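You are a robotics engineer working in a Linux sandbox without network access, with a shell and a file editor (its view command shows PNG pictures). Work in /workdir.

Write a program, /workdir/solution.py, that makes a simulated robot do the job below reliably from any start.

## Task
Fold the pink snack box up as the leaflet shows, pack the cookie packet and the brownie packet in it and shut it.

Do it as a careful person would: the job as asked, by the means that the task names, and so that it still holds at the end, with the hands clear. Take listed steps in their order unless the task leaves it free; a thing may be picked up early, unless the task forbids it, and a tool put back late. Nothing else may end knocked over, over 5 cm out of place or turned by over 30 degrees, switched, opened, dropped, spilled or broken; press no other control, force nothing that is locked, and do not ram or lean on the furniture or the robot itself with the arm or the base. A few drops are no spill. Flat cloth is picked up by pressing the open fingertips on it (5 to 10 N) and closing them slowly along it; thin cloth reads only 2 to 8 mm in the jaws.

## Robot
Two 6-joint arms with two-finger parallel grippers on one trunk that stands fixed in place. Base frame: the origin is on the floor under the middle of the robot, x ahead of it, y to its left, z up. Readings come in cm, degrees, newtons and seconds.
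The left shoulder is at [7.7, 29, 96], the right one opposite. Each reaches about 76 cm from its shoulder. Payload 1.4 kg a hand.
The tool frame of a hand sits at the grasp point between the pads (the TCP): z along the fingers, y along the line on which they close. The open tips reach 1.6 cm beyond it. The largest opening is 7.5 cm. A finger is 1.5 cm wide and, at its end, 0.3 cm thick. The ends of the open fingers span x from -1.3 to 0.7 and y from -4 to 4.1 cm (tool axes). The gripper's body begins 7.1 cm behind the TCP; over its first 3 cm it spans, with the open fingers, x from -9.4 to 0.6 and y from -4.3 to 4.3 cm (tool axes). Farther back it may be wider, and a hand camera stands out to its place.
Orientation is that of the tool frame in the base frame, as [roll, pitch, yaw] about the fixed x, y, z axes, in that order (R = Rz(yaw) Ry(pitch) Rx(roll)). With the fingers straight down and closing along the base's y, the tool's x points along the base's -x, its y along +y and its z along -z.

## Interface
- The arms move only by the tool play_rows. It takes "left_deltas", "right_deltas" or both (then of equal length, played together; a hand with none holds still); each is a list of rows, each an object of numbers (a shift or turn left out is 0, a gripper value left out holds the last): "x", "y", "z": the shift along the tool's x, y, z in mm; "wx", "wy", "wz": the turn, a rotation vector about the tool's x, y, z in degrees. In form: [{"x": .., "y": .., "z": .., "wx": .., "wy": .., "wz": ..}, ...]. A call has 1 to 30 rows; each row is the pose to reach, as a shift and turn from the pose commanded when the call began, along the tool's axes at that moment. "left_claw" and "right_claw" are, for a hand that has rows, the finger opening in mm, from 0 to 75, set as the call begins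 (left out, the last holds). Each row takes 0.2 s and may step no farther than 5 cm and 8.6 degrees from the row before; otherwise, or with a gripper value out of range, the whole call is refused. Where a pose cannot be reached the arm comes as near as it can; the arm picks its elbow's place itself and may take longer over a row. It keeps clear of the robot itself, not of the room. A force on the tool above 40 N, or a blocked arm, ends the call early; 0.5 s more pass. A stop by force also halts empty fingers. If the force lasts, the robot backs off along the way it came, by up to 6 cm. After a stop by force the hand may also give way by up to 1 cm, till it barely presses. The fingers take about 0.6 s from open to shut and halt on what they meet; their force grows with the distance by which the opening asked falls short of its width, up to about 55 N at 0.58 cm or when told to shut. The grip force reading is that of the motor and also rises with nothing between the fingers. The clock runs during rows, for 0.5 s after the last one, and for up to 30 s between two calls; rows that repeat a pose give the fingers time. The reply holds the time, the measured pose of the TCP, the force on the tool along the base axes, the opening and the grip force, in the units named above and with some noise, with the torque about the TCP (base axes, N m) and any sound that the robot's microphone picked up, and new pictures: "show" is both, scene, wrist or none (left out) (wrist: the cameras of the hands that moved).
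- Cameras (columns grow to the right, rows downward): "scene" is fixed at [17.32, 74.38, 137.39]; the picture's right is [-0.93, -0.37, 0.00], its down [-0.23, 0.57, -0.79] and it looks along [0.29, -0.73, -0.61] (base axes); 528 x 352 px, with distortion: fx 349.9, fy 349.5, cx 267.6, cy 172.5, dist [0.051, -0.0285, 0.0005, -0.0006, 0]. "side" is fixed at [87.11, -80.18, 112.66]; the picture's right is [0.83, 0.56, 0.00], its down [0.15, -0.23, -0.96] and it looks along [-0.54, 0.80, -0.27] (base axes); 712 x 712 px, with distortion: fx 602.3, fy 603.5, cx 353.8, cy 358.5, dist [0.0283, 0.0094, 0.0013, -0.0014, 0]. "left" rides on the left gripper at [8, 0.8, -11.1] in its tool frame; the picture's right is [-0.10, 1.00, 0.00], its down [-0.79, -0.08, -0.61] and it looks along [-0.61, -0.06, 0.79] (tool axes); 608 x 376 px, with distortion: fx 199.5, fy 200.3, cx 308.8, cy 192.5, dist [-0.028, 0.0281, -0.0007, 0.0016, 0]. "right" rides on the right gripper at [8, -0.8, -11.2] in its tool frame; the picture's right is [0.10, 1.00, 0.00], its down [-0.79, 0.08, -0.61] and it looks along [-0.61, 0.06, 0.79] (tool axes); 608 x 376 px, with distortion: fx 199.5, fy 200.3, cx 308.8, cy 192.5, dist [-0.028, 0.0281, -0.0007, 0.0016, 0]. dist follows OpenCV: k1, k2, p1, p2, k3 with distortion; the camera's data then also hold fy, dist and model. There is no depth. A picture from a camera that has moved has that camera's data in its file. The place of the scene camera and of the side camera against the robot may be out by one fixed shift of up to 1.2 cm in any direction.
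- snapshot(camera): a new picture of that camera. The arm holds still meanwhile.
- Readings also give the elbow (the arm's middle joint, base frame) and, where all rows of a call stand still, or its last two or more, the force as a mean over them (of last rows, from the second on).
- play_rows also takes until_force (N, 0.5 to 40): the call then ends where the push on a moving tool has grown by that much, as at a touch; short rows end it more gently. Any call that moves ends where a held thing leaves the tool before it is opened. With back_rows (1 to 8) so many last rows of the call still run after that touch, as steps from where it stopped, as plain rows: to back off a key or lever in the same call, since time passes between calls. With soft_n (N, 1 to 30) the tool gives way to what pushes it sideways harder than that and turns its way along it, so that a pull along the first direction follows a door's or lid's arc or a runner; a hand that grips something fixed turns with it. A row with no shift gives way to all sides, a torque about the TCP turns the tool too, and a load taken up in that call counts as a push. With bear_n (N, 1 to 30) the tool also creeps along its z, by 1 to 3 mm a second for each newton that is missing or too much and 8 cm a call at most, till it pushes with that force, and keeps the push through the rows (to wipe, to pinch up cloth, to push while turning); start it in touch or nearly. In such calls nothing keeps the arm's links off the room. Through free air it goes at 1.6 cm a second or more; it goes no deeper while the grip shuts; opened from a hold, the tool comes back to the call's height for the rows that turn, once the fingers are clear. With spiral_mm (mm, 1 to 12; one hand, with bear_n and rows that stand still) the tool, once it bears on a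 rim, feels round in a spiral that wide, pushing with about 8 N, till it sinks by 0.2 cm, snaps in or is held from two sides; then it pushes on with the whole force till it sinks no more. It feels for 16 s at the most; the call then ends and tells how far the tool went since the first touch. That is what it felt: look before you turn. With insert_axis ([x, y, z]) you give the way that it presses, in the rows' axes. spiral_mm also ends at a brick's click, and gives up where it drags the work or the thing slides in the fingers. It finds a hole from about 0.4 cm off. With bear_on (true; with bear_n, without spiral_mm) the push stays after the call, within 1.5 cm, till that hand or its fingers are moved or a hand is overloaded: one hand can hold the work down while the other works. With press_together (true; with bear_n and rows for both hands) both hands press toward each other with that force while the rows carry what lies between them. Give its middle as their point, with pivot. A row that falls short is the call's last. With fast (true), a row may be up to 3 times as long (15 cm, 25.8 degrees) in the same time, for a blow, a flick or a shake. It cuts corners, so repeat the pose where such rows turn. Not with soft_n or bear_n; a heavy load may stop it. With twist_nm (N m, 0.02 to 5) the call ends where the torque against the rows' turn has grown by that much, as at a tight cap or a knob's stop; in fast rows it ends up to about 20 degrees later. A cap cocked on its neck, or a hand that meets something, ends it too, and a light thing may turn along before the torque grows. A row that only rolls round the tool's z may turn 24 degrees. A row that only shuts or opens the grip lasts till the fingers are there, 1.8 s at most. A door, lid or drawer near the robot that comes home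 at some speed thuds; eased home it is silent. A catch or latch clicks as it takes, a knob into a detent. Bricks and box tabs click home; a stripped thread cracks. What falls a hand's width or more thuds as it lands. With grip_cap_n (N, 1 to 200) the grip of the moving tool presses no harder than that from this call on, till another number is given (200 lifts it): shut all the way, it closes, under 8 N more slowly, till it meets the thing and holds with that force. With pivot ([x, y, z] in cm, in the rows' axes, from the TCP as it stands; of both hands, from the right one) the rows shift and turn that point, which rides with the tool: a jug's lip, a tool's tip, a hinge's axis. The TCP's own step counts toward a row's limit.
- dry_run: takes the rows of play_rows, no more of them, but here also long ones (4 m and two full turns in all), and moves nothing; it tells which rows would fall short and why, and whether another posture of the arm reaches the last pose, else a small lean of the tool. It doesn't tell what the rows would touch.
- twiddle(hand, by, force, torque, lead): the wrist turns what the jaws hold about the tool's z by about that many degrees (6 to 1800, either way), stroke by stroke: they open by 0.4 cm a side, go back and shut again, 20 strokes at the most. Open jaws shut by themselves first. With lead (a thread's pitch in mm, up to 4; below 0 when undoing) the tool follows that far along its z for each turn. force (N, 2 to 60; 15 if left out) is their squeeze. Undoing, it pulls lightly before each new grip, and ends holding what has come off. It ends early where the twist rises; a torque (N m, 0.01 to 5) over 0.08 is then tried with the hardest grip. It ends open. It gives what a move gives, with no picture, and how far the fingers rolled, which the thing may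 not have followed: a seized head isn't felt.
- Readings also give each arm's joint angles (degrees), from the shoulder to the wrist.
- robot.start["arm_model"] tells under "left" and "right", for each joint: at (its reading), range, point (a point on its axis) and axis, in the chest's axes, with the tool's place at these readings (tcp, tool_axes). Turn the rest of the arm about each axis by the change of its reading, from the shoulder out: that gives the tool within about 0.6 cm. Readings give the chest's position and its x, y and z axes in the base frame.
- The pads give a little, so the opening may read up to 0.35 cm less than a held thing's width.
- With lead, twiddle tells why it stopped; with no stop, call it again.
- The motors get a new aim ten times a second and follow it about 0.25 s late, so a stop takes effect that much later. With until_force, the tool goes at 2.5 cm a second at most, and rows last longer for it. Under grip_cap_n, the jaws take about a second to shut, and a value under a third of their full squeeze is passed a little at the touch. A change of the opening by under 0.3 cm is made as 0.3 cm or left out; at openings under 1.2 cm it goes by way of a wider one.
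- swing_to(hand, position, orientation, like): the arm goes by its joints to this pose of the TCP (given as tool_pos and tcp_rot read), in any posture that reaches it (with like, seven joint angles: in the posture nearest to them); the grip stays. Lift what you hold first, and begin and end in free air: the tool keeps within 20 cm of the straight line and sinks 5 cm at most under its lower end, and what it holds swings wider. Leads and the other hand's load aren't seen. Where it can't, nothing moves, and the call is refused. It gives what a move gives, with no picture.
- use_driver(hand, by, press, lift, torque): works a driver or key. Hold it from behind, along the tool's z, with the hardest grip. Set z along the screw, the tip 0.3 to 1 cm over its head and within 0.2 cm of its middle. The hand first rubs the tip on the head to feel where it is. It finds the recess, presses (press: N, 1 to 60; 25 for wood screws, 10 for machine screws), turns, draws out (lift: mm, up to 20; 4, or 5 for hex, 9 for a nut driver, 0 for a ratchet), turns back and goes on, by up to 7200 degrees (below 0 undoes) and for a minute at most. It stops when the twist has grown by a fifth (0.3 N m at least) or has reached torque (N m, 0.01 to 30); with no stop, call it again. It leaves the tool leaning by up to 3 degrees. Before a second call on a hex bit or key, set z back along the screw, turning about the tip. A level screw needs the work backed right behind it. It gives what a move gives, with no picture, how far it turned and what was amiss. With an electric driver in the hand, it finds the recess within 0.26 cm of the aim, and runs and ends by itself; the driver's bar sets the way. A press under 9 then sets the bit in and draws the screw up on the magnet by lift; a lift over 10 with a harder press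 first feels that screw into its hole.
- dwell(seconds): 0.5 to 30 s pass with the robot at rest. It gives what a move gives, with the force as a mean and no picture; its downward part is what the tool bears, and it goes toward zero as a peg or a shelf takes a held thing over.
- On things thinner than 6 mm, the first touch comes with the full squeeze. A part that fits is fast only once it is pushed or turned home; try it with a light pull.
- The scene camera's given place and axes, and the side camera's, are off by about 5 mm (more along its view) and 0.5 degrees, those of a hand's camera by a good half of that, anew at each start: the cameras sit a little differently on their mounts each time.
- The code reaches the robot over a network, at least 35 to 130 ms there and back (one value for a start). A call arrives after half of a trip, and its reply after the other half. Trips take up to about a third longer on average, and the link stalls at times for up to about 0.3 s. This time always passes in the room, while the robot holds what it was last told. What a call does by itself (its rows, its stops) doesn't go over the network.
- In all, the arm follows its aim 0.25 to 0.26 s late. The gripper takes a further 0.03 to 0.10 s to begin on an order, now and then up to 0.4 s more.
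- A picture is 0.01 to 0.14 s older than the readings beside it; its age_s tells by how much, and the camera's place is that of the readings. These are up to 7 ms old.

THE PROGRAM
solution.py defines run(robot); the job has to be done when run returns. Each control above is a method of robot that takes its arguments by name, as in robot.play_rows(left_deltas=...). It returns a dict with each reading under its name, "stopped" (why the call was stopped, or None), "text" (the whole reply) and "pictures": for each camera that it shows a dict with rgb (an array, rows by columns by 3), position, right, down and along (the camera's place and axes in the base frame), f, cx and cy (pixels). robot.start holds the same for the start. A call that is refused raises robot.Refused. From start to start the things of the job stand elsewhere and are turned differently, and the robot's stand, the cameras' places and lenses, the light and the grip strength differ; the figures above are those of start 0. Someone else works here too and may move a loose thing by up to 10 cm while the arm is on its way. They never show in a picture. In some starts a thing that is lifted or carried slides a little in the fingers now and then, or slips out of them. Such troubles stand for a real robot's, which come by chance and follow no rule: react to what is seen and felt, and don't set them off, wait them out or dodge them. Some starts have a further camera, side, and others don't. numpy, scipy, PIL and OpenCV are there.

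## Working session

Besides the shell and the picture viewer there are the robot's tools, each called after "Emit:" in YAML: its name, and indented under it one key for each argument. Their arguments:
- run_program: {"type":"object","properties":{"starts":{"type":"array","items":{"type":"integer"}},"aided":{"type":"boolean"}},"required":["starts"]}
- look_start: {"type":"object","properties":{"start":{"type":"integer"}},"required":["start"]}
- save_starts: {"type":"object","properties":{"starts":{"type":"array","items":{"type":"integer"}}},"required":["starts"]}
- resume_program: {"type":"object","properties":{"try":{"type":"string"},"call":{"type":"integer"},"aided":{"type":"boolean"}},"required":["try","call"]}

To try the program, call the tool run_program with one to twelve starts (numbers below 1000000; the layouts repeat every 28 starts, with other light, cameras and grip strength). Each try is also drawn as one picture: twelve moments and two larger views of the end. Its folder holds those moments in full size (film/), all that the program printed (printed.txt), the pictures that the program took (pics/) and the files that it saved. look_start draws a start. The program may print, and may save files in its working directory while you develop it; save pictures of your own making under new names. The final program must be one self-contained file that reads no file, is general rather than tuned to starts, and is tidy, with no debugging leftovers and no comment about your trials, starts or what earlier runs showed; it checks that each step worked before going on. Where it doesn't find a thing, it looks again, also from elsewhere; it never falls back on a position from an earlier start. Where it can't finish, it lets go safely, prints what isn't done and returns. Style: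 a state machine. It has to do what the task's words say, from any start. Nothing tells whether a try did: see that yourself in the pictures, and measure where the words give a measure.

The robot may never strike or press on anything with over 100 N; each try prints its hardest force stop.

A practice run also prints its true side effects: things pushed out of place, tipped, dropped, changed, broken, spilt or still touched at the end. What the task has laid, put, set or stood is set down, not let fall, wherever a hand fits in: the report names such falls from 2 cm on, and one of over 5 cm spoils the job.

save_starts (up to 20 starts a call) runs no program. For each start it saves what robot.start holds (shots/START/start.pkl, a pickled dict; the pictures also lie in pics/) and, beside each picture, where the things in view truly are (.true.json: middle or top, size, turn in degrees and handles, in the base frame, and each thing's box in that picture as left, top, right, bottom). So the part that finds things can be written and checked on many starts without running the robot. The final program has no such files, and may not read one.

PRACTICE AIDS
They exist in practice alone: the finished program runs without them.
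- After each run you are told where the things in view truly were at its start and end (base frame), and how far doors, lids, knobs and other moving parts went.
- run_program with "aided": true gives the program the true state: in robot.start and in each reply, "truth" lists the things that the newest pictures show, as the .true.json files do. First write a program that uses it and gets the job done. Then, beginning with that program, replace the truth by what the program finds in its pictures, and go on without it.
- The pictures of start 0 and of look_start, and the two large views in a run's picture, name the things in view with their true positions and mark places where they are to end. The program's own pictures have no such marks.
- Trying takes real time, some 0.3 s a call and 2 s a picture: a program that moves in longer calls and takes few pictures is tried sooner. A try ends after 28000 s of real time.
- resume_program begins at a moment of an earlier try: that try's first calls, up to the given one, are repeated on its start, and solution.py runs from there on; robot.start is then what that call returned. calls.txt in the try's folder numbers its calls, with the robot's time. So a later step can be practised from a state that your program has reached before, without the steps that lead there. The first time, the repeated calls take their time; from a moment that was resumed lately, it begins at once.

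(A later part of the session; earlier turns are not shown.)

```bash
cd /workdir && ls && wc -l src/*.py
```

```text
__pycache__
an1.py
an2.py
an3.py
an4.py
bench.py
cal.pkl
cal0.py
cal1.py
e1.py
e2.py
e3.py
e4.py
e5.py
e6.py
e7.py
e8.py
fake.py
fing.pkl
fing.py
fing2.py
geo.py
last.sh
ld.py
mk.sh
mont.py
ortho.npy
ov.py
pics
polys.py
runs
shots
solution.py
src
start0
t1.py
t2.py
t3.py
top.py
v
vr.py
vt.py
   349 src/arm.py
   122 src/dev.py
    25 src/dev0.py
     8 src/devv.py
   809 src/job.py
   134 src/kin.py
   162 src/model.py
    67 src/rig0.py
   331 src/see.py
  2007 total
```

```bash
cd /workdir && cat src/job.py
```

```text
# ---------------------------------------------------------------- choosing poses
ORIGIN = np.zeros(3)
OUTLINE_POINTS = RIM_POINT[(RIM_JOINED < 0) & ~RIM_SLOT][::3]
CREASE = 0.85    # N cm that a centimetre of crease resists with


def heading(azimuth, dip):
    return np.array([cos(dip) * cos(azimuth), cos(dip) * sin(azimuth), -sin(dip)])


def hands(azimuths, dips, roll=30):
    """Tool axes with the fingers pointing each of these ways, at every roll."""
    return [aim(heading(a, d), heading(a, d - 90)) @ rot(UP, r) for a in azimuths for d in dips for r in range(0, 360, roll)]


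def placed(point, R, at=TIP, force=ORIGIN):
    """The step with these axes that has this point of the tool at that point."""
    return Step(pose(R, point - R @ at), force, at)


def lowest(R):
    """The part of the shut fingertips that meets a level surface first."""
    x, y = np.clip(-R[2, :2] / 0.15, -1, 1)
    return np.array([0.75 * x - 0.05, 0.3 * y, 1.6])


def against(frames, push, angle, R):
    """The step at which a finger, its tip behind the push's point, just touches the panels' outside."""
    *point, force = (value(angle) if callable(value) else value for value in (*push.point, push.force))
    ks = [NAMES.index(n) for n in push.panels]
    F, balls = frames[ks[0]], hand_balls(push.opening)[:FINGER_BALLS]
    finger = -math.copysign(1, R[:, 1] @ F[:3, 2])
    step = placed(apply(F, (*point, 0)), R, TIP + (0, finger * push.opening / 2, 0), F[:3, 2] * force)
    balls = balls[balls[:, 1] * finger > 0] if push.opening else balls
    P = apply(inv(F) @ step.T, balls[:, :3])
    beside = np.maximum((P[:, :2] @ FENCES[ks, :, :2].transpose(0, 2, 1) + FENCES[ks, None, :, 2]).max(-1).min(0), 0)
    over = beside < balls[:, 3]
    return step.moved(-F[:3, 2] * (P[over, 2] + np.sqrt(balls[over, 3] ** 2 - beside[over] ** 2)).max())


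def between(keys, values, at):
    """The tool axes at this place between the keys."""
    k = np.interp(at, keys, np.arange(len(keys)))
    i = min(int(k), len(keys) - 2)
    return blend(pose(values[i]), pose(values[i + 1]), k - i)[:3, :3]


def span(a, b, size):
    return np.linspace(a, b, max(2, math.ceil(abs(b - a) / size) + 1))


def ramp(angles, values):
    return lambda angle: np.interp(angle, angles, values)


# What is pushed, where, the box's state at each angle, and how hard. With an opening, the panel lies between the fingers.
Push = collections.namedtuple('Push', 'panels point state force opening', defaults=[0.0])
# A flap that is rolled over: where along its crease, the hand's tilt along it, the camera's side and the first lean.
Roll = collections.namedtuple('Roll', 'flap place tilt camera lean')


# ---------------------------------------------------------------- the job
class Job:
    def __init__(self, robot):
        self.rig = Rig(robot)
        self.world = self.rig.world
        self.grips = {}

    def step(self, point, R, at=TIP, force=ORIGIN):
        """A step given in the box's frame."""
        B = self.world.box()
        return placed(apply(B, point), B[:3, :3] @ R, np.asarray(at, float), B[:3, :3] @ force)

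    def imagine(self, place=None, tip=None, **angles):
        """The estimate as it would be with the box placed, tipped or folded otherwise."""
        x = self.world.x.copy()
        if place is not None:
            x[World.PLACE] = place
        if tip is not None:
            x[World.TIP] = tip
        for name, angle in angles.items():
            x[self.world.index(name)] = angle
        return x

    def frames(self, **changes):
        return self.world.frames(self.imagine(**changes))

    def level(self):
        """The axes of the box as it would stand flat on the table."""
        return rot(UP, self.world.x[World.PLACE][2])

    def choose(self, side, options, other=None):
        """Of options (cost, poses, result) the result with the least cost and trouble, and that sum."""
        other = self.rig.arms[OTHER[side]].balls() if other is None else other
        strain = self.rig.arms[side].strain
        bounded = [(cost + max(strain(T) for T, _, _ in poses), cost, poses, result) for cost, poses, result in options]
        best, least = None, np.inf
        for bound, cost, poses, result in sorted(bounded, key=lambda option: option[0]):
            if bound >= least:
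                break
            worst = 0.0
            for T, opening, frames in poses:
                worst = max(worst, self.rig.trouble(side, T, opening, frames, other))
                if cost + worst >= least:
                    break
            else:
                best, least = result, cost + worst
                chosen = poses  #D
        explain(self, side, least, chosen, other)  #D
        return best, least

    def plan_push(self, side, push, keys, first=None):
        """Tool axes for a push at these angles, so that the arm has room and turns little between them."""
        arm, other, level = self.rig.arms[side], self.rig.arms[OTHER[side]].balls(), self.level()
        total, chains, last = None, None, None
        for angle in keys:
            frames, options = self.world.frames(push.state(angle)), []
            normal = frames[NAMES.index(push.panels[0])][:3, 2]
            for R in [first] if first is not None and last is None else PUSH_AXES:
                _, across, facing = normal @ level @ R
                if facing > -0.5 and (abs(across) > 0.65 or not push.opening) or R is first:
                    step = against(frames, push, angle, level @ R)
                    cost = (max(-facing - (0.2 if push.opening else 0.1), facing - 0.75 - 0.25 * abs(normal[2]), 0) / 0.4) ** 2
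                    cost += step.force @ step.force * (1 - facing ** 2) / 40
                    options.append((arm.strain(step.T), cost, step.T, R, np.sign(across) * push.opening))
            options.sort(key=lambda option: option[0])
            options = options[:max(20, sum(option[0] < 1.5 for option in options))]
            costs = np.array([cost + self.rig.trouble(side, T, push.opening, frames, other) for _, cost, T, _, _ in options])
            q = np.array([(*solve_arm(side, T)[0] * (1, 1, 1, 1, 1, 0.7), 100 * finger) for _, _, T, _, finger in options])
            if last is None:
                total, chains = costs, [[option[3]] for option in options]
            else:
                ways = total[:, None] + (cdist(last, q) / 70) ** 2
                total, chains = costs + ways.min(0), [chains[i] + [o[3]] for i, o in zip(ways.argmin(0), options)]
            last = q
        axes = chains[total.argmin()]
        explain(self, side, total.min(), [(self.push_step(push, a, R).T, push.opening, self.world.frames(push.state(a))) for a, R in zip(keys, axes)], other)  #D
        return axes

    def push_step(self, push, angle, axes, loaded=False):
        step = against(self.world.frames(push.state(angle)), push, angle, self.level() @ axes)
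        return step if loaded else step.pushing(ORIGIN)

    def pusher(self, side, push, keys, first=None):
        """A function that gives the steps of this push from one angle to another; only a rising one bears its force."""
        axes = self.plan_push(side, push, keys, first)
        return lambda a, b: [self.push_step(push, c, between(keys, axes, c), b > a) for c in span(a, b, 7)]

    def wait(self, seconds):
        for part in np.diff(span(0, seconds, 30)):
            self.rig.take(self.rig.robot.dwell(seconds=max(float(part), 0.5)))

    def look(self, *cameras, otherwise=()):
        fit, views = self.rig.look(*cameras, otherwise=otherwise)
        report(self.rig, fit, views)  #D
        return fit

    def survey(self, side, names, otherwise=()):
        """Bring this hand's camera to where it sees these panels well, and look."""
        rig, frames = self.rig, self.world.frames()
        arm, ks = rig.arms[side], [NAMES.index(n) for n in names]
        mine = np.isin(RIM_PANEL, ks)
        F = frames[RIM_PANEL[mine]]
        X = np.einsum('nij,nj->ni', F[:, :3, :3], RIM_POINT[mine])[::3] + F[::3, :3, 3]
        middle, lens, options = X.mean(0), self.world.lens[side][:3, 3], []
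        now = solve_arm(side, arm.goal.T)[0]
        for R in hands(range(0, 360, 45), (80, 62, 45), 45):
            eye = middle - R @ (-0.25, 0, 0.97) * 23
            T = pose(R, eye - R @ lens)
            if arm.strain(T) < 0.5:
                seen = (first_hit(frames, eye, X)[1] > 0.96) & ~hidden(rig.arms[OTHER[side]].balls(), eye, X)
                turn = np.linalg.norm((solve_arm(side, T)[0] - now) * SWEEP)
                options.append((3 * (1 - seen.mean()) + (turn / 60) ** 2 + R[2, 2] + 1, [(T, arm.opening, frames)], T))
        rig.travel(side, self.choose(side, options)[0])
        return self.look(side, otherwise=otherwise)

    # ------------------------------------------------------------ holding
    def press(self, side, step, force, above=2.5):
        """Hold the card down with the shut fingertips."""
        self.rig.travel(side, step.moved(above * UP), 0)
        self.rig.settle(side, 0.25)
        self.rig.move({side: [step.moved(0.2 * UP).pushing(-1.5 * UP), step.pushing(-force * UP)]}, speed=3.5)
        brief(self.rig, side, 'press')  #D

    def unpress(self, side):
        free = self.rig.arms[side].goal.pushing(ORIGIN)
        self.rig.move({side: [free, free.moved(2.5 * UP)]}, speed=6)

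    def shut_on(self, side, name, force=200):
        """Shut the fingers on this panel; tells whether they have it."""
        self.rig.move({}, claws={side: 0}, rest=2, grip_cap_n=force)
        brief(self.rig, side, 'shut')  #D
        if self.rig.arms[side].opening > 0.1:
            self.grips[side] = name
        return side in self.grips

    def grip_pose(self, side):
        return inv(self.world.frames()[NAMES.index(self.grips[side])]) @ self.rig.arms[side].pose()

    def carry(self, side, states, speed=5.0, turn=25.0):
        """Take the panel that this hand grips through these states of the box."""
        k, G = NAMES.index(self.grips[side]), self.grip_pose(side)
        self.rig.move({side: [Step(self.world.frames(x)[k] @ G, at=ORIGIN) for x in states]}, speed, turn)
        self.world.suppose(states[-1])
        brief(self.rig, side, 'carried')  #D

    def let_go(self, side, opening=2.5, back=5.5):
        self.rig.insist({}, claws={side: opening}, grip_cap_n=200)
        self.rig.insist({side: self.rig.arms[side].goal.back(back)}, speed=6)
        self.grips.pop(side, None)

    # ------------------------------------------------------------ the first grip
    def begin(self):
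        dev_begin(self.rig)  #D
        t = truth_of(self.rig.robot.start) if not REAL else {k: v for e in self.rig.robot.log for k, v in truth_of(e).items()}  #D
        self.snacks = [(np.array(t[n + ' packet']['centre'][:2]), t[n + ' packet']['yaw']) for n in ('cookie', 'brownie')]  #D
        self.rig.things = np.array([[*(c + d * np.array([-sin(a), cos(a)])), 76.3, 3.0] for c, a in self.snacks for d in (-3, 0, 3)])
        a, b = (complex(*c) for c, _ in self.snacks)
        self.board = (a + b) / 2, (a - b) / abs(a - b)
        xs = apply(self.world.box(), OUTLINE_POINTS)[:, 0]
        self.depth = xs.min(), xs.max()
        return 'lift_ear'

    def park(self, *sides):
        for side in sides:
            if np.linalg.norm(self.rig.arms[side].goal.T[:3, 3] - PARK[side][:3, 3]) > 1:
                self.rig.travel(side, PARK[side])

    def ear_step(self, ear, axes, angle, inside=0.0, below=0.0, force=ORIGIN):
        """The step with the outer finger's face at the end of this ear; the force is along and across the ear."""
        s = SIGN[ear[-1]]
        along, across = np.array([s * cos(angle), 0, sin(angle)]), np.array([-s * sin(angle), 0, cos(angle)])
        point = (s * 8.5, -8.3, 0) + 5.7 * along - (s * inside, 0, below)
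        at = (lowest(axes)[0], np.sign(axes[0, 1] * s) * EAR_OPENING / 2, 1.6)
        return self.step(point, axes, at, -force[0] * along + force[1] * across)

    def plan_ear(self):
        """The ear, the hand and its axes, and the other hand's press, with which the first fold is easiest."""
        plans, flat = [], self.world.frames()
        for ear, side in itertools.product(('ear_fL', 'ear_fR'), BASE):
            s, options = SIGN[ear[-1]], []
            for tilt, camera in itertools.product((0, -10, 10, -20, 20, -30, 30), (-1, 1)):
                axes = rot((0, s, 0), 7) @ aim((0, sin(tilt), -cos(tilt)), (0, camera, 0))
                steps = [self.ear_step(ear, axes, a, below=b) for a, b in ((0, -0.2), (100, 1.5), (100, -2))]
                options.append(((tilt / 30) ** 2, [(p.T, EAR_OPENING, flat) for p in steps], (axes, steps)))
            (axes, steps), cost = self.choose(side, options, FAR_AWAY)
            plans.append((cost + 0.6 * (ear != 'ear_fL') + 0.3 * (side == 'right'), ear, side, axes, steps))
        best, least = None, np.inf
        for cost, ear, side, axes, steps in sorted(plans, key=lambda plan: plan[0]):
            if cost >= least:
                break
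            holder, options = OTHER[side], []
            for u, v in itertools.product((2, 5.5), (0, 4.5, 8)):
                point = apply(self.world.box(), (-SIGN[ear[-1]] * u, v - 8.3, CARD))
                way = math.degrees(math.atan2(*(point - BASE[holder])[1::-1]))
                for R in hands((way - 40, way, way + 40), (78, 68, 58, 48), 45):
                    step = placed(point, R, lowest(R))
                    options.append((((1 + R[2, 2]) / 0.3) ** 2 + 0.04 * v + 0.02 * u, [(step.pushing(-12 * UP), 0, flat)], (step, v)))
            (step, v), more = self.choose(holder, options, np.vstack([arm_balls(side, p.T, EAR_OPENING) for p in steps]))
            if cost + more < least:
                best, least = (ear, side, axes, step, 10 + 0.6 * v), cost + more
        print('plan_ear', best[:2], round(least, 2), best[2][:, 2], 'holder', apply(inv(self.world.box()) @ best[3].T, TIP), best[3].T[:3, 2])  #D
        return best

    def lift_ear(self):
        """One hand holds the blank down. The other lifts an ear by friction on its end and bends it up as a handle."""
        rig = self.rig
        ear, side, axes, hold, force = self.plan_ear()
        at = functools.partial(self.ear_step, ear, axes)
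        self.park(OTHER[side])
        rig.travel(side, at(0, -0.5, -7), EAR_OPENING)
        self.press(OTHER[side], hold, force)
        rig.move({side: at(0, -0.5, -2.5)}, speed=6)
        self.world.loosen(0.2, 0.7)
        self.look(side)
        rig.move({side: at(0, -0.5, -0.9)}, speed=3)
        rig.settle(side)
        low = rig.touch(side, at(0, -0.5))
        brief(rig, side, f'touch {low:.2f}')  #D
        rig.move({side: [at(0, 0, low, (2.0, -1.5)), at(0, 0, low, (3.5, -0.5))]}, speed=2, rest=2)
        brief(rig, side, 'push')  #D
        rig.move({side: [at(a, 0, low, (3.5 - a / 40, min(0.9, a / 14))) for a in range(3, 52, 4)]}, speed=2, rest=3)
        brief(rig, side, 'lift')  #D
        rig.move({side: [at(40, -0.6, low), at(25, -1.0, low), at(22, -0.9, low + 1.4)]}, speed=4)
< truncated lines 287-507 >
...move({side: self.rig.arms[side].goal.pushing(-force * UP)})

    def plan_grip(self, side, name, places, states, opening, other=None):
        """The best of the ways to take this wall from above, given states that the box is to go through."""
        k, options = NAMES.index(name), []
        frames = [self.world.frames(x) for x in states]
        for G, _, v, lean in self.pinches(name, (4.0,), places, [SIDE[side] * a for a in (15, 25, 35, 45)]):
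            poses = [(F[k] @ G, opening, F) for F in frames] + [(frames[0][k] @ G @ pose(None, (0, 0, -5)), opening, frames[0])]
            options.append((((abs(lean) - 35) / 25) ** 2 + 0.1 * (5 - abs(v)), poses, G))
        return self.choose(side, options, other)[0]

    def take_front(self):
        """With the base held down, the right hand pushes the front wall upright with one finger and shuts on it."""
        rig, rest = self.rig, self.world.angle('front')
        upright = self.imagine(front=90)
        G = self.plan_grip('right', 'front', (4, 5), [upright], SCOOP_OPENING)
        top = Step(self.world.frames(upright)[NAMES.index('front')] @ G, at=ORIGIN)

        def scoop(a, before=0.0, force=0.0):
            shift = (0, SCOOP_OPENING / 2 - WALL * cos(a) - CARD / 2 - before, min(WALL * sin(a) - 4.0, 0))
            return top.moved(self.level() @ shift).pushing(self.level() @ (0, force * sin(a), force * cos(a)))
        rig.travel('right', scoop(rest, 1.2).back(6.5), SCOOP_OPENING)
        self.look('right')
        top = Step(self.frames(front=90)[NAMES.index('front')] @ G, at=ORIGIN)
        rest = self.world.angle('front')
        rig.move({'right': scoop(rest, 1.0)}, speed=5)
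        rig.move({'right': [scoop(a, 0, 3.0) for a in span(rest, 65, 5)]}, speed=3)
        brief(rig, 'right', 'scooped')  #D
        if not self.shut_on('right', 'front'):
            return None
        rig.move({'right': top})
        self.unpress('left')
        self.world.expect(3.0, front=90)
        self.world.loosen(0.4, 1.5)
        self.look('left', 'right')
        return 'fold_ears'

    # ------------------------------------------------------------ ears and side walls
    def shift_box(self, holder):
        """Slide the held box to where the other hand works best."""
        self.park(OTHER[holder])
        way = self.way_to((44, 0, -90))
        print('shift to', way[-1])  #D
        self.hold(holder, 0)
        self.carry(holder, [self.imagine(place) for place in way], speed=7)
        self.hold(holder)
        self.world.loosen(0.5, 2)
        self.look(holder)

    def fold_ear(self, side, ear, top, seconds):
        """Sweep an ear round far beyond square, so that it springs back to square."""
        rig, s = self.rig, SIGN[ear[-1]]
        push = Push((ear,), (s * 12.8, 8.3 * (1 if 'b' in ear else -1)), lambda a: self.imagine(**{ear: a}), 1.2)
        first = self.world.angle(ear) - 15
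        steps = self.pusher(side, push, span(first, top, 45))
        rig.travel(side, steps(first, first)[0].back(5), 0)
        self.look(side)
        rig.move({side: steps(first, first)[0]}, speed=6)
        rig.move({side: steps(first, top)}, speed=6, turn=40)
        brief(rig, side, 'swept')  #D
        self.wait(seconds)
        rig.move({side: steps(top, 70)}, speed=7, turn=40)
        self.world.expect(8.0, **{ear: 92})
        self.world.loosen(0.3, 1)
        self.survey(side, (ear,))
        brief(rig, side, 'rest')  #D

    def fold_ears(self):
        """While one hand holds the front wall, the other folds in the two ears on its side."""
        holder = next(iter(self.grips))
        side = OTHER[holder]
        if holder == 'right':
            self.shift_box(holder)
        for ear in ('ear_b', 'ear_f'):
            self.fold_ear(side, ear + side[0].upper(), 162, 5)
        return 'hand_over' if side == 'left' else 'fold_side'

    def hand_over(self):
        G = self.plan_grip('left', 'front', (-3, -4, -5), [self.world.x, self.rolled(1)], PINCH_OPENING)
        if not self.take('left', 'front', G):
            return None
        self.hold('right', 0)
        self.let_go('right')
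        self.hold('left')
        return 'fold_ears'

    def rolled(self, s):
        """The box rolled about its other side's crease, so that the flap on this side is off the table."""
        other = {'outer' + ('L' if s > 0 else 'R'): ROLL} if self.world.angle('outer' + ('L' if s > 0 else 'R')) < 45 else {}
        return self.imagine(tip=(0, -s * ROLL, HALF_X * sin(ROLL)), **other)

    def bent(self, name, angle):
        """The estimate with this flap bent so far; an inner wall shares the bend with its wall's top."""
        if name.startswith('inner'):
            top = min(0.75 * angle, 25 + 0.4 * angle, 90)
            return self.imagine(**{'outer' + name[-1]: 90, 'top' + name[-1]: top, name: angle - top})
        return self.imagine(**{name: angle})

    def roll_axes(self, roll, lean):
        """The tool axes that straddle a flap's crease, in the frame of the panel that carries it."""
        k = NAMES.index(roll.flap)
        along, out = np.abs(AXIS[k]), -cross(AXIS[k], UP)
        return rot(AXIS[k], -lean) @ aim(sin(roll.tilt) * along - cos(roll.tilt) * out, roll.camera * along)

    def rolling(self, roll, angle, force=0.0):
        """The step and opening at which one fingertip bends a flap so far while the other is behind its wall."""
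        k, frames = NAMES.index(roll.flap), self.world.frames(self.bent(roll.flap, angle))
        inner = roll.flap.startswith('inner')
        wall, flap = frames[NAMES.index('outer' + roll.flap[-1] if inner else 'lid')], frames[k]
        point = PIVOT[k] + roll.place * np.abs(AXIS[k]) - (3.8 if inner else 3.0) * cross(AXIS[k], UP)
        tip = apply(flap, point - (CARD / 2 + 0.45 * max(cos(angle), 0)) * UP)
        opening = max(apply(inv(wall), tip)[2], 0) + np.interp(angle, (100, 140, 180), (1.0, 0.3, 0.05))
        R = self.roll_axes(roll, np.interp(angle, (0, 80), (roll.lean, 0)))
        at = np.array([0, np.sign(R[2, 1]) * opening / 2, 1.6])
        return placed(tip, wall[:3, :3] @ R, at, force * flap[:3, 2]), opening

    def roll_poses(self, roll):
        return [(*self.rolling(roll, a, 3.5), self.world.frames(self.bent(roll.flap, a))) for a in (0, 50, 110, 175)]

    def roll_over(self, side, roll, force):
        """Roll a flap over its crease and squeeze it against its wall."""
        rig = self.rig
        for a, b in zip(ROLL_KEYS, ROLL_KEYS[1:]):
            step, opening = self.rolling(roll, b, force)
            rig.insist({side: step}, claws={side: opening}, speed=4, rest=0)
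            brief(rig, side, f'roll {b}')  #D
        rig.insist({side: self.rolling(roll, 180)[0]}, claws={side: 0}, speed=1.5, rest=3, grip_cap_n=7)
        brief(rig, side, 'shut')  #D

    def fold_side(self):
        """Push a side flap upright, roll its inner wall over the ears and squeeze it home."""
        rig, holder = self.rig, next(iter(self.grips))
        side = OTHER[holder]
        s, S = SIDE[side], side[0].upper()
        outer, inner = 'outer' + S, 'inner' + S
        flap = Push((inner,), (s * 18.4, 0), lambda a: self.imagine(**{outer: a}), 1.4)

        def raising(roll, lean, a, loaded=False):
            R = rot((0, -s, 0), 90) @ self.roll_axes(roll, np.interp(a, (20, 90), (lean, roll.lean)))
            return self.push_step(flap._replace(point=(s * 18.4, roll.place)), a, R, loaded)
        options = []
        for tilt, v, lean in itertools.product((22, 30, 38), (0, -1), (50, 40, 32)):
            roll = Roll(inner, v, tilt, -1, 22)
            poses = self.roll_poses(roll) + [(raising(roll, lean, a).T, 0, self.frames(**{outer: a})) for a in (20, 55)]
            options.append((tilt / 100 - 0.1 * v + (50 - lean) / 40, poses, (roll, lean)))
        (roll, lean), _ = self.choose(side, options)
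        print('side', roll, lean)  #D
        under = lambda: raising(roll, lean, 20)
        rig.travel(side, under().moved(self.level() @ (s * 3.5, 0, 0)).back(4), 0)
        self.look(side)
        flat = self.world.x.copy()
        self.hold(holder, 0)
        start = under()
        self.carry(holder, [self.rolled(s)])
        rig.move({side: [start.moved(self.level() @ (s * 3.5, 0, 0)), start]}, speed=5)
        brief(rig, side, 'under')  #D
        self.carry(holder, [flat])
        self.hold(holder, 8)
        rig.move({side: [raising(roll, lean, a, True) for a in span(20, 88, 7)]}, speed=6)
        brief(rig, side, 'outer')  #D
        self.roll_over(side, roll, 3.3)
        self.world.suppose(self.bent(inner, 180))
        self.grips[side] = outer
        self.home = rig.arms[side].goal.pushing(ORIGIN)
        return 'lock_side'

    def clicked(self, since):
        return any('click' in e['text'] for e in self.rig.robot.log if e['n'] > since)

    def lock_side(self):
        """Squeeze the inner wall home and draw it down, so that its tabs drop into their slots."""
        rig, (holder, side) = self.rig, self.grips
        home, since = self.home, rig.robot.n - 1
        for turn in range(4):
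            if self.clicked(since):
                break
            rig.insist({side: home.moved(0.2 * UP)}, claws={side: 0}, rest=3, grip_cap_n=20)
            brief(rig, side, 'squeezed')  #D
            rig.insist({side: [home.pushing(-3 * UP), home.moved(-0.5 * UP).pushing(-8 * UP)]}, speed=2, claws={side: 0}, rest=2, grip_cap_n=(4, 8, 2, 5)[turn])
            brief(rig, side, 'drawn')  #D
            if not self.clicked(since):
                rig.insist({side: self.rolling(Roll('inner' + side[0].upper(), 0, 22, -1, 22), 168)[0].moved(0.3 * UP)}, claws={side: 2.0}, grip_cap_n=20)
                brief(rig, side, 'eased')  #D
        rig.insist({side: home}, claws={side: 0}, rest=2, grip_cap_n=30)
        if not self.clicked(since):
            return None
        self.world.expect(2.0, **{n + side[0].upper(): 90 for n in ('outer', 'top', 'inner', 'ear_f', 'ear_b')})
        self.world.expect(3.0, front=87, back=88)
        self.world.loosen(0.4, 1.5)
        if side == 'left':
            return 'take_lid'
        self.hold(holder, 0)
        self.let_go(holder)
        self.hold(side)
        return 'fold_side'

    # ------------------------------------------------------------ the lid's flaps
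    def take_lid(self):
        """The left hand takes the lid across its wing, and the right hand lets go of the box."""
        self.let_go('left', back=7)
        k, frames, options = NAMES.index('lid'), self.world.frames(), []
        for y, dip, camera in itertools.product((16, 18), (15, 25, 35, 45), (-1, 1)):
            G = pose(aim((cos(dip), -sin(dip), 0), (0, camera, 0)), (-6.7, y, CARD / 2))
            poses = [(frames[k] @ G @ pose(None, (0, 0, -d)), PINCH_OPENING, frames) for d in (0, 9)]
            options.append((((dip - 28) / 25) ** 2, poses, G))
        if not self.take('left', 'lid', self.choose('left', options)[0], 7.5):
            return None
        self.hold('right', 0)
        self.let_go('right', back=7)
        return 'fold_tuck'

    def fold_flap(self, side, name, places, seconds):
        """Roll a flap of the lid flat against it and keep it so, that it springs back to square."""
        rig, options = self.rig, []
        for place, tilt, camera, lean in itertools.product(places, range(-5, -70, -10), (-1, 1), (15, 0)):
            roll = Roll(name, place, tilt, camera, lean)
            start, opening = self.rolling(roll, -22, 3.5)
            poses = self.roll_poses(roll) + [(step, opening, self.world.frames()) for step in (start, start.back(3))]
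            options.append((-tilt / 60 + (15 - lean) / 40, poses, roll))
        roll = self.choose(side, options)[0]
        print(roll)  #D
        start, opening = self.rolling(roll, -22)
        rig.travel(side, start.back(3), opening)
        self.look(side)
        rig.move({side: self.rolling(roll, -22)[0]}, speed=5)
        self.roll_over(side, roll, 3.5)
        self.shut_on(side, 'lid', 25)
        self.wait(seconds)
        brief(rig, side, 'held')  #D
        self.world.suppose(self.bent(name, 178))
        return roll

    def free_flap(self, side, roll):
        for a in (150, 125, 100):
            step, opening = self.rolling(roll, a)
            self.rig.insist({side: step}, claws={side: opening}, speed=5, rest=0, grip_cap_n=200)
        self.grips.pop(side, None)
        self.rig.insist({side: self.rig.arms[side].goal.back(6)}, speed=7)
        self.world.expect(6.0, **{roll.flap: 100})
        self.world.loosen(0.4, 1.5)
        self.look(side)
        brief(self.rig, side, 'free')  #D

    def fold_tuck(self):
        self.free_flap('right', self.fold_flap('right', 'tuck', (2, 4), 10))
        return 'fold_wings'

    def fold_wings(self):
        right = self.fold_flap('right', 'wingR', (18.3,), 1)
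        self.let_go('left', back=9)
        self.free_flap('left', self.fold_flap('left', 'wingL', (18.3,), 3))
        self.free_flap('right', right)
        return 'close_lid'

    # ------------------------------------------------------------ closing
    def close_lid(self):
        rig, first = self.rig, self.world.angle('lid') - 8
        self.park('right')
        G = self.plan_grip('left', 'front', (0, -1.5), [self.world.x, self.imagine(lid=35)], PINCH_OPENING)
        if not self.take('left', 'front', G):
            return None
        self.hold('left', 5)
        push = self.pusher('right', Push(('lid',), (2.5, 21.5), lambda a: self.imagine(lid=a), 1.3), span(first, 90, 35))
        rig.travel('right', push(first, first)[0].back(5), 0)
        self.look('right')
        rig.move({'right': push(first, first)[0]}, speed=6)
        rig.move({'right': push(first, 40)}, speed=6)
        brief(rig, 'right', 'half')  #D
        self.world.suppose(self.imagine(lid=40))
        self.hold('left', 0)
        self.let_go('left', back=7)
        self.world.expect(3.0, lid=40)
        self.world.loosen(0.4, 1.5)
        self.look('left')
        for a in (50, 60, 70, 80, 90):  #D
            rig.move({'right': push(a - 10, a)}, speed=3)  #D
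            brief(rig, 'right', f'lid {a}')  #D
        self.hold('right', 8)
        self.wait(3)
        brief(rig, 'right', 'pressed')  #D
        rig.move({'right': push(90, 40)}, speed=4)
        self.wait(3)
        brief(rig, 'right', 'off')  #D
        return None


EAR_OPENING = 5.0
PINCH_OPENING = 2.6
SCOOP_OPENING = 4.5
SAG = 4.0
LIFT_TIP = 17.0
LOW_TIP = 8.0
BACK_BEND = 172.0
FORK_BEND = 118.0
PROP_TIP = 11.0
ROLL = 10.0
SIGN = {'R': 1, 'L': -1}
SIDE = {'right': 1, 'left': -1}
FAR_AWAY = np.array([[0.0, 0.0, 0.0, 1.0]])
PARK = {'left': pose(aim(heading(0, 80), heading(0, 170)), (31, 42, 97)),
        'right': pose(aim(heading(15, 80), heading(15, 170)), (31, -26, 97))}
PUSH_AXES = hands(range(0, 360, 22), (12, 25, 40, 55), 30) + hands(range(0, 360, 45), (70,), 30)
ROLL_KEYS = (0, 25, 50, 75, 100, 122, 140)
```

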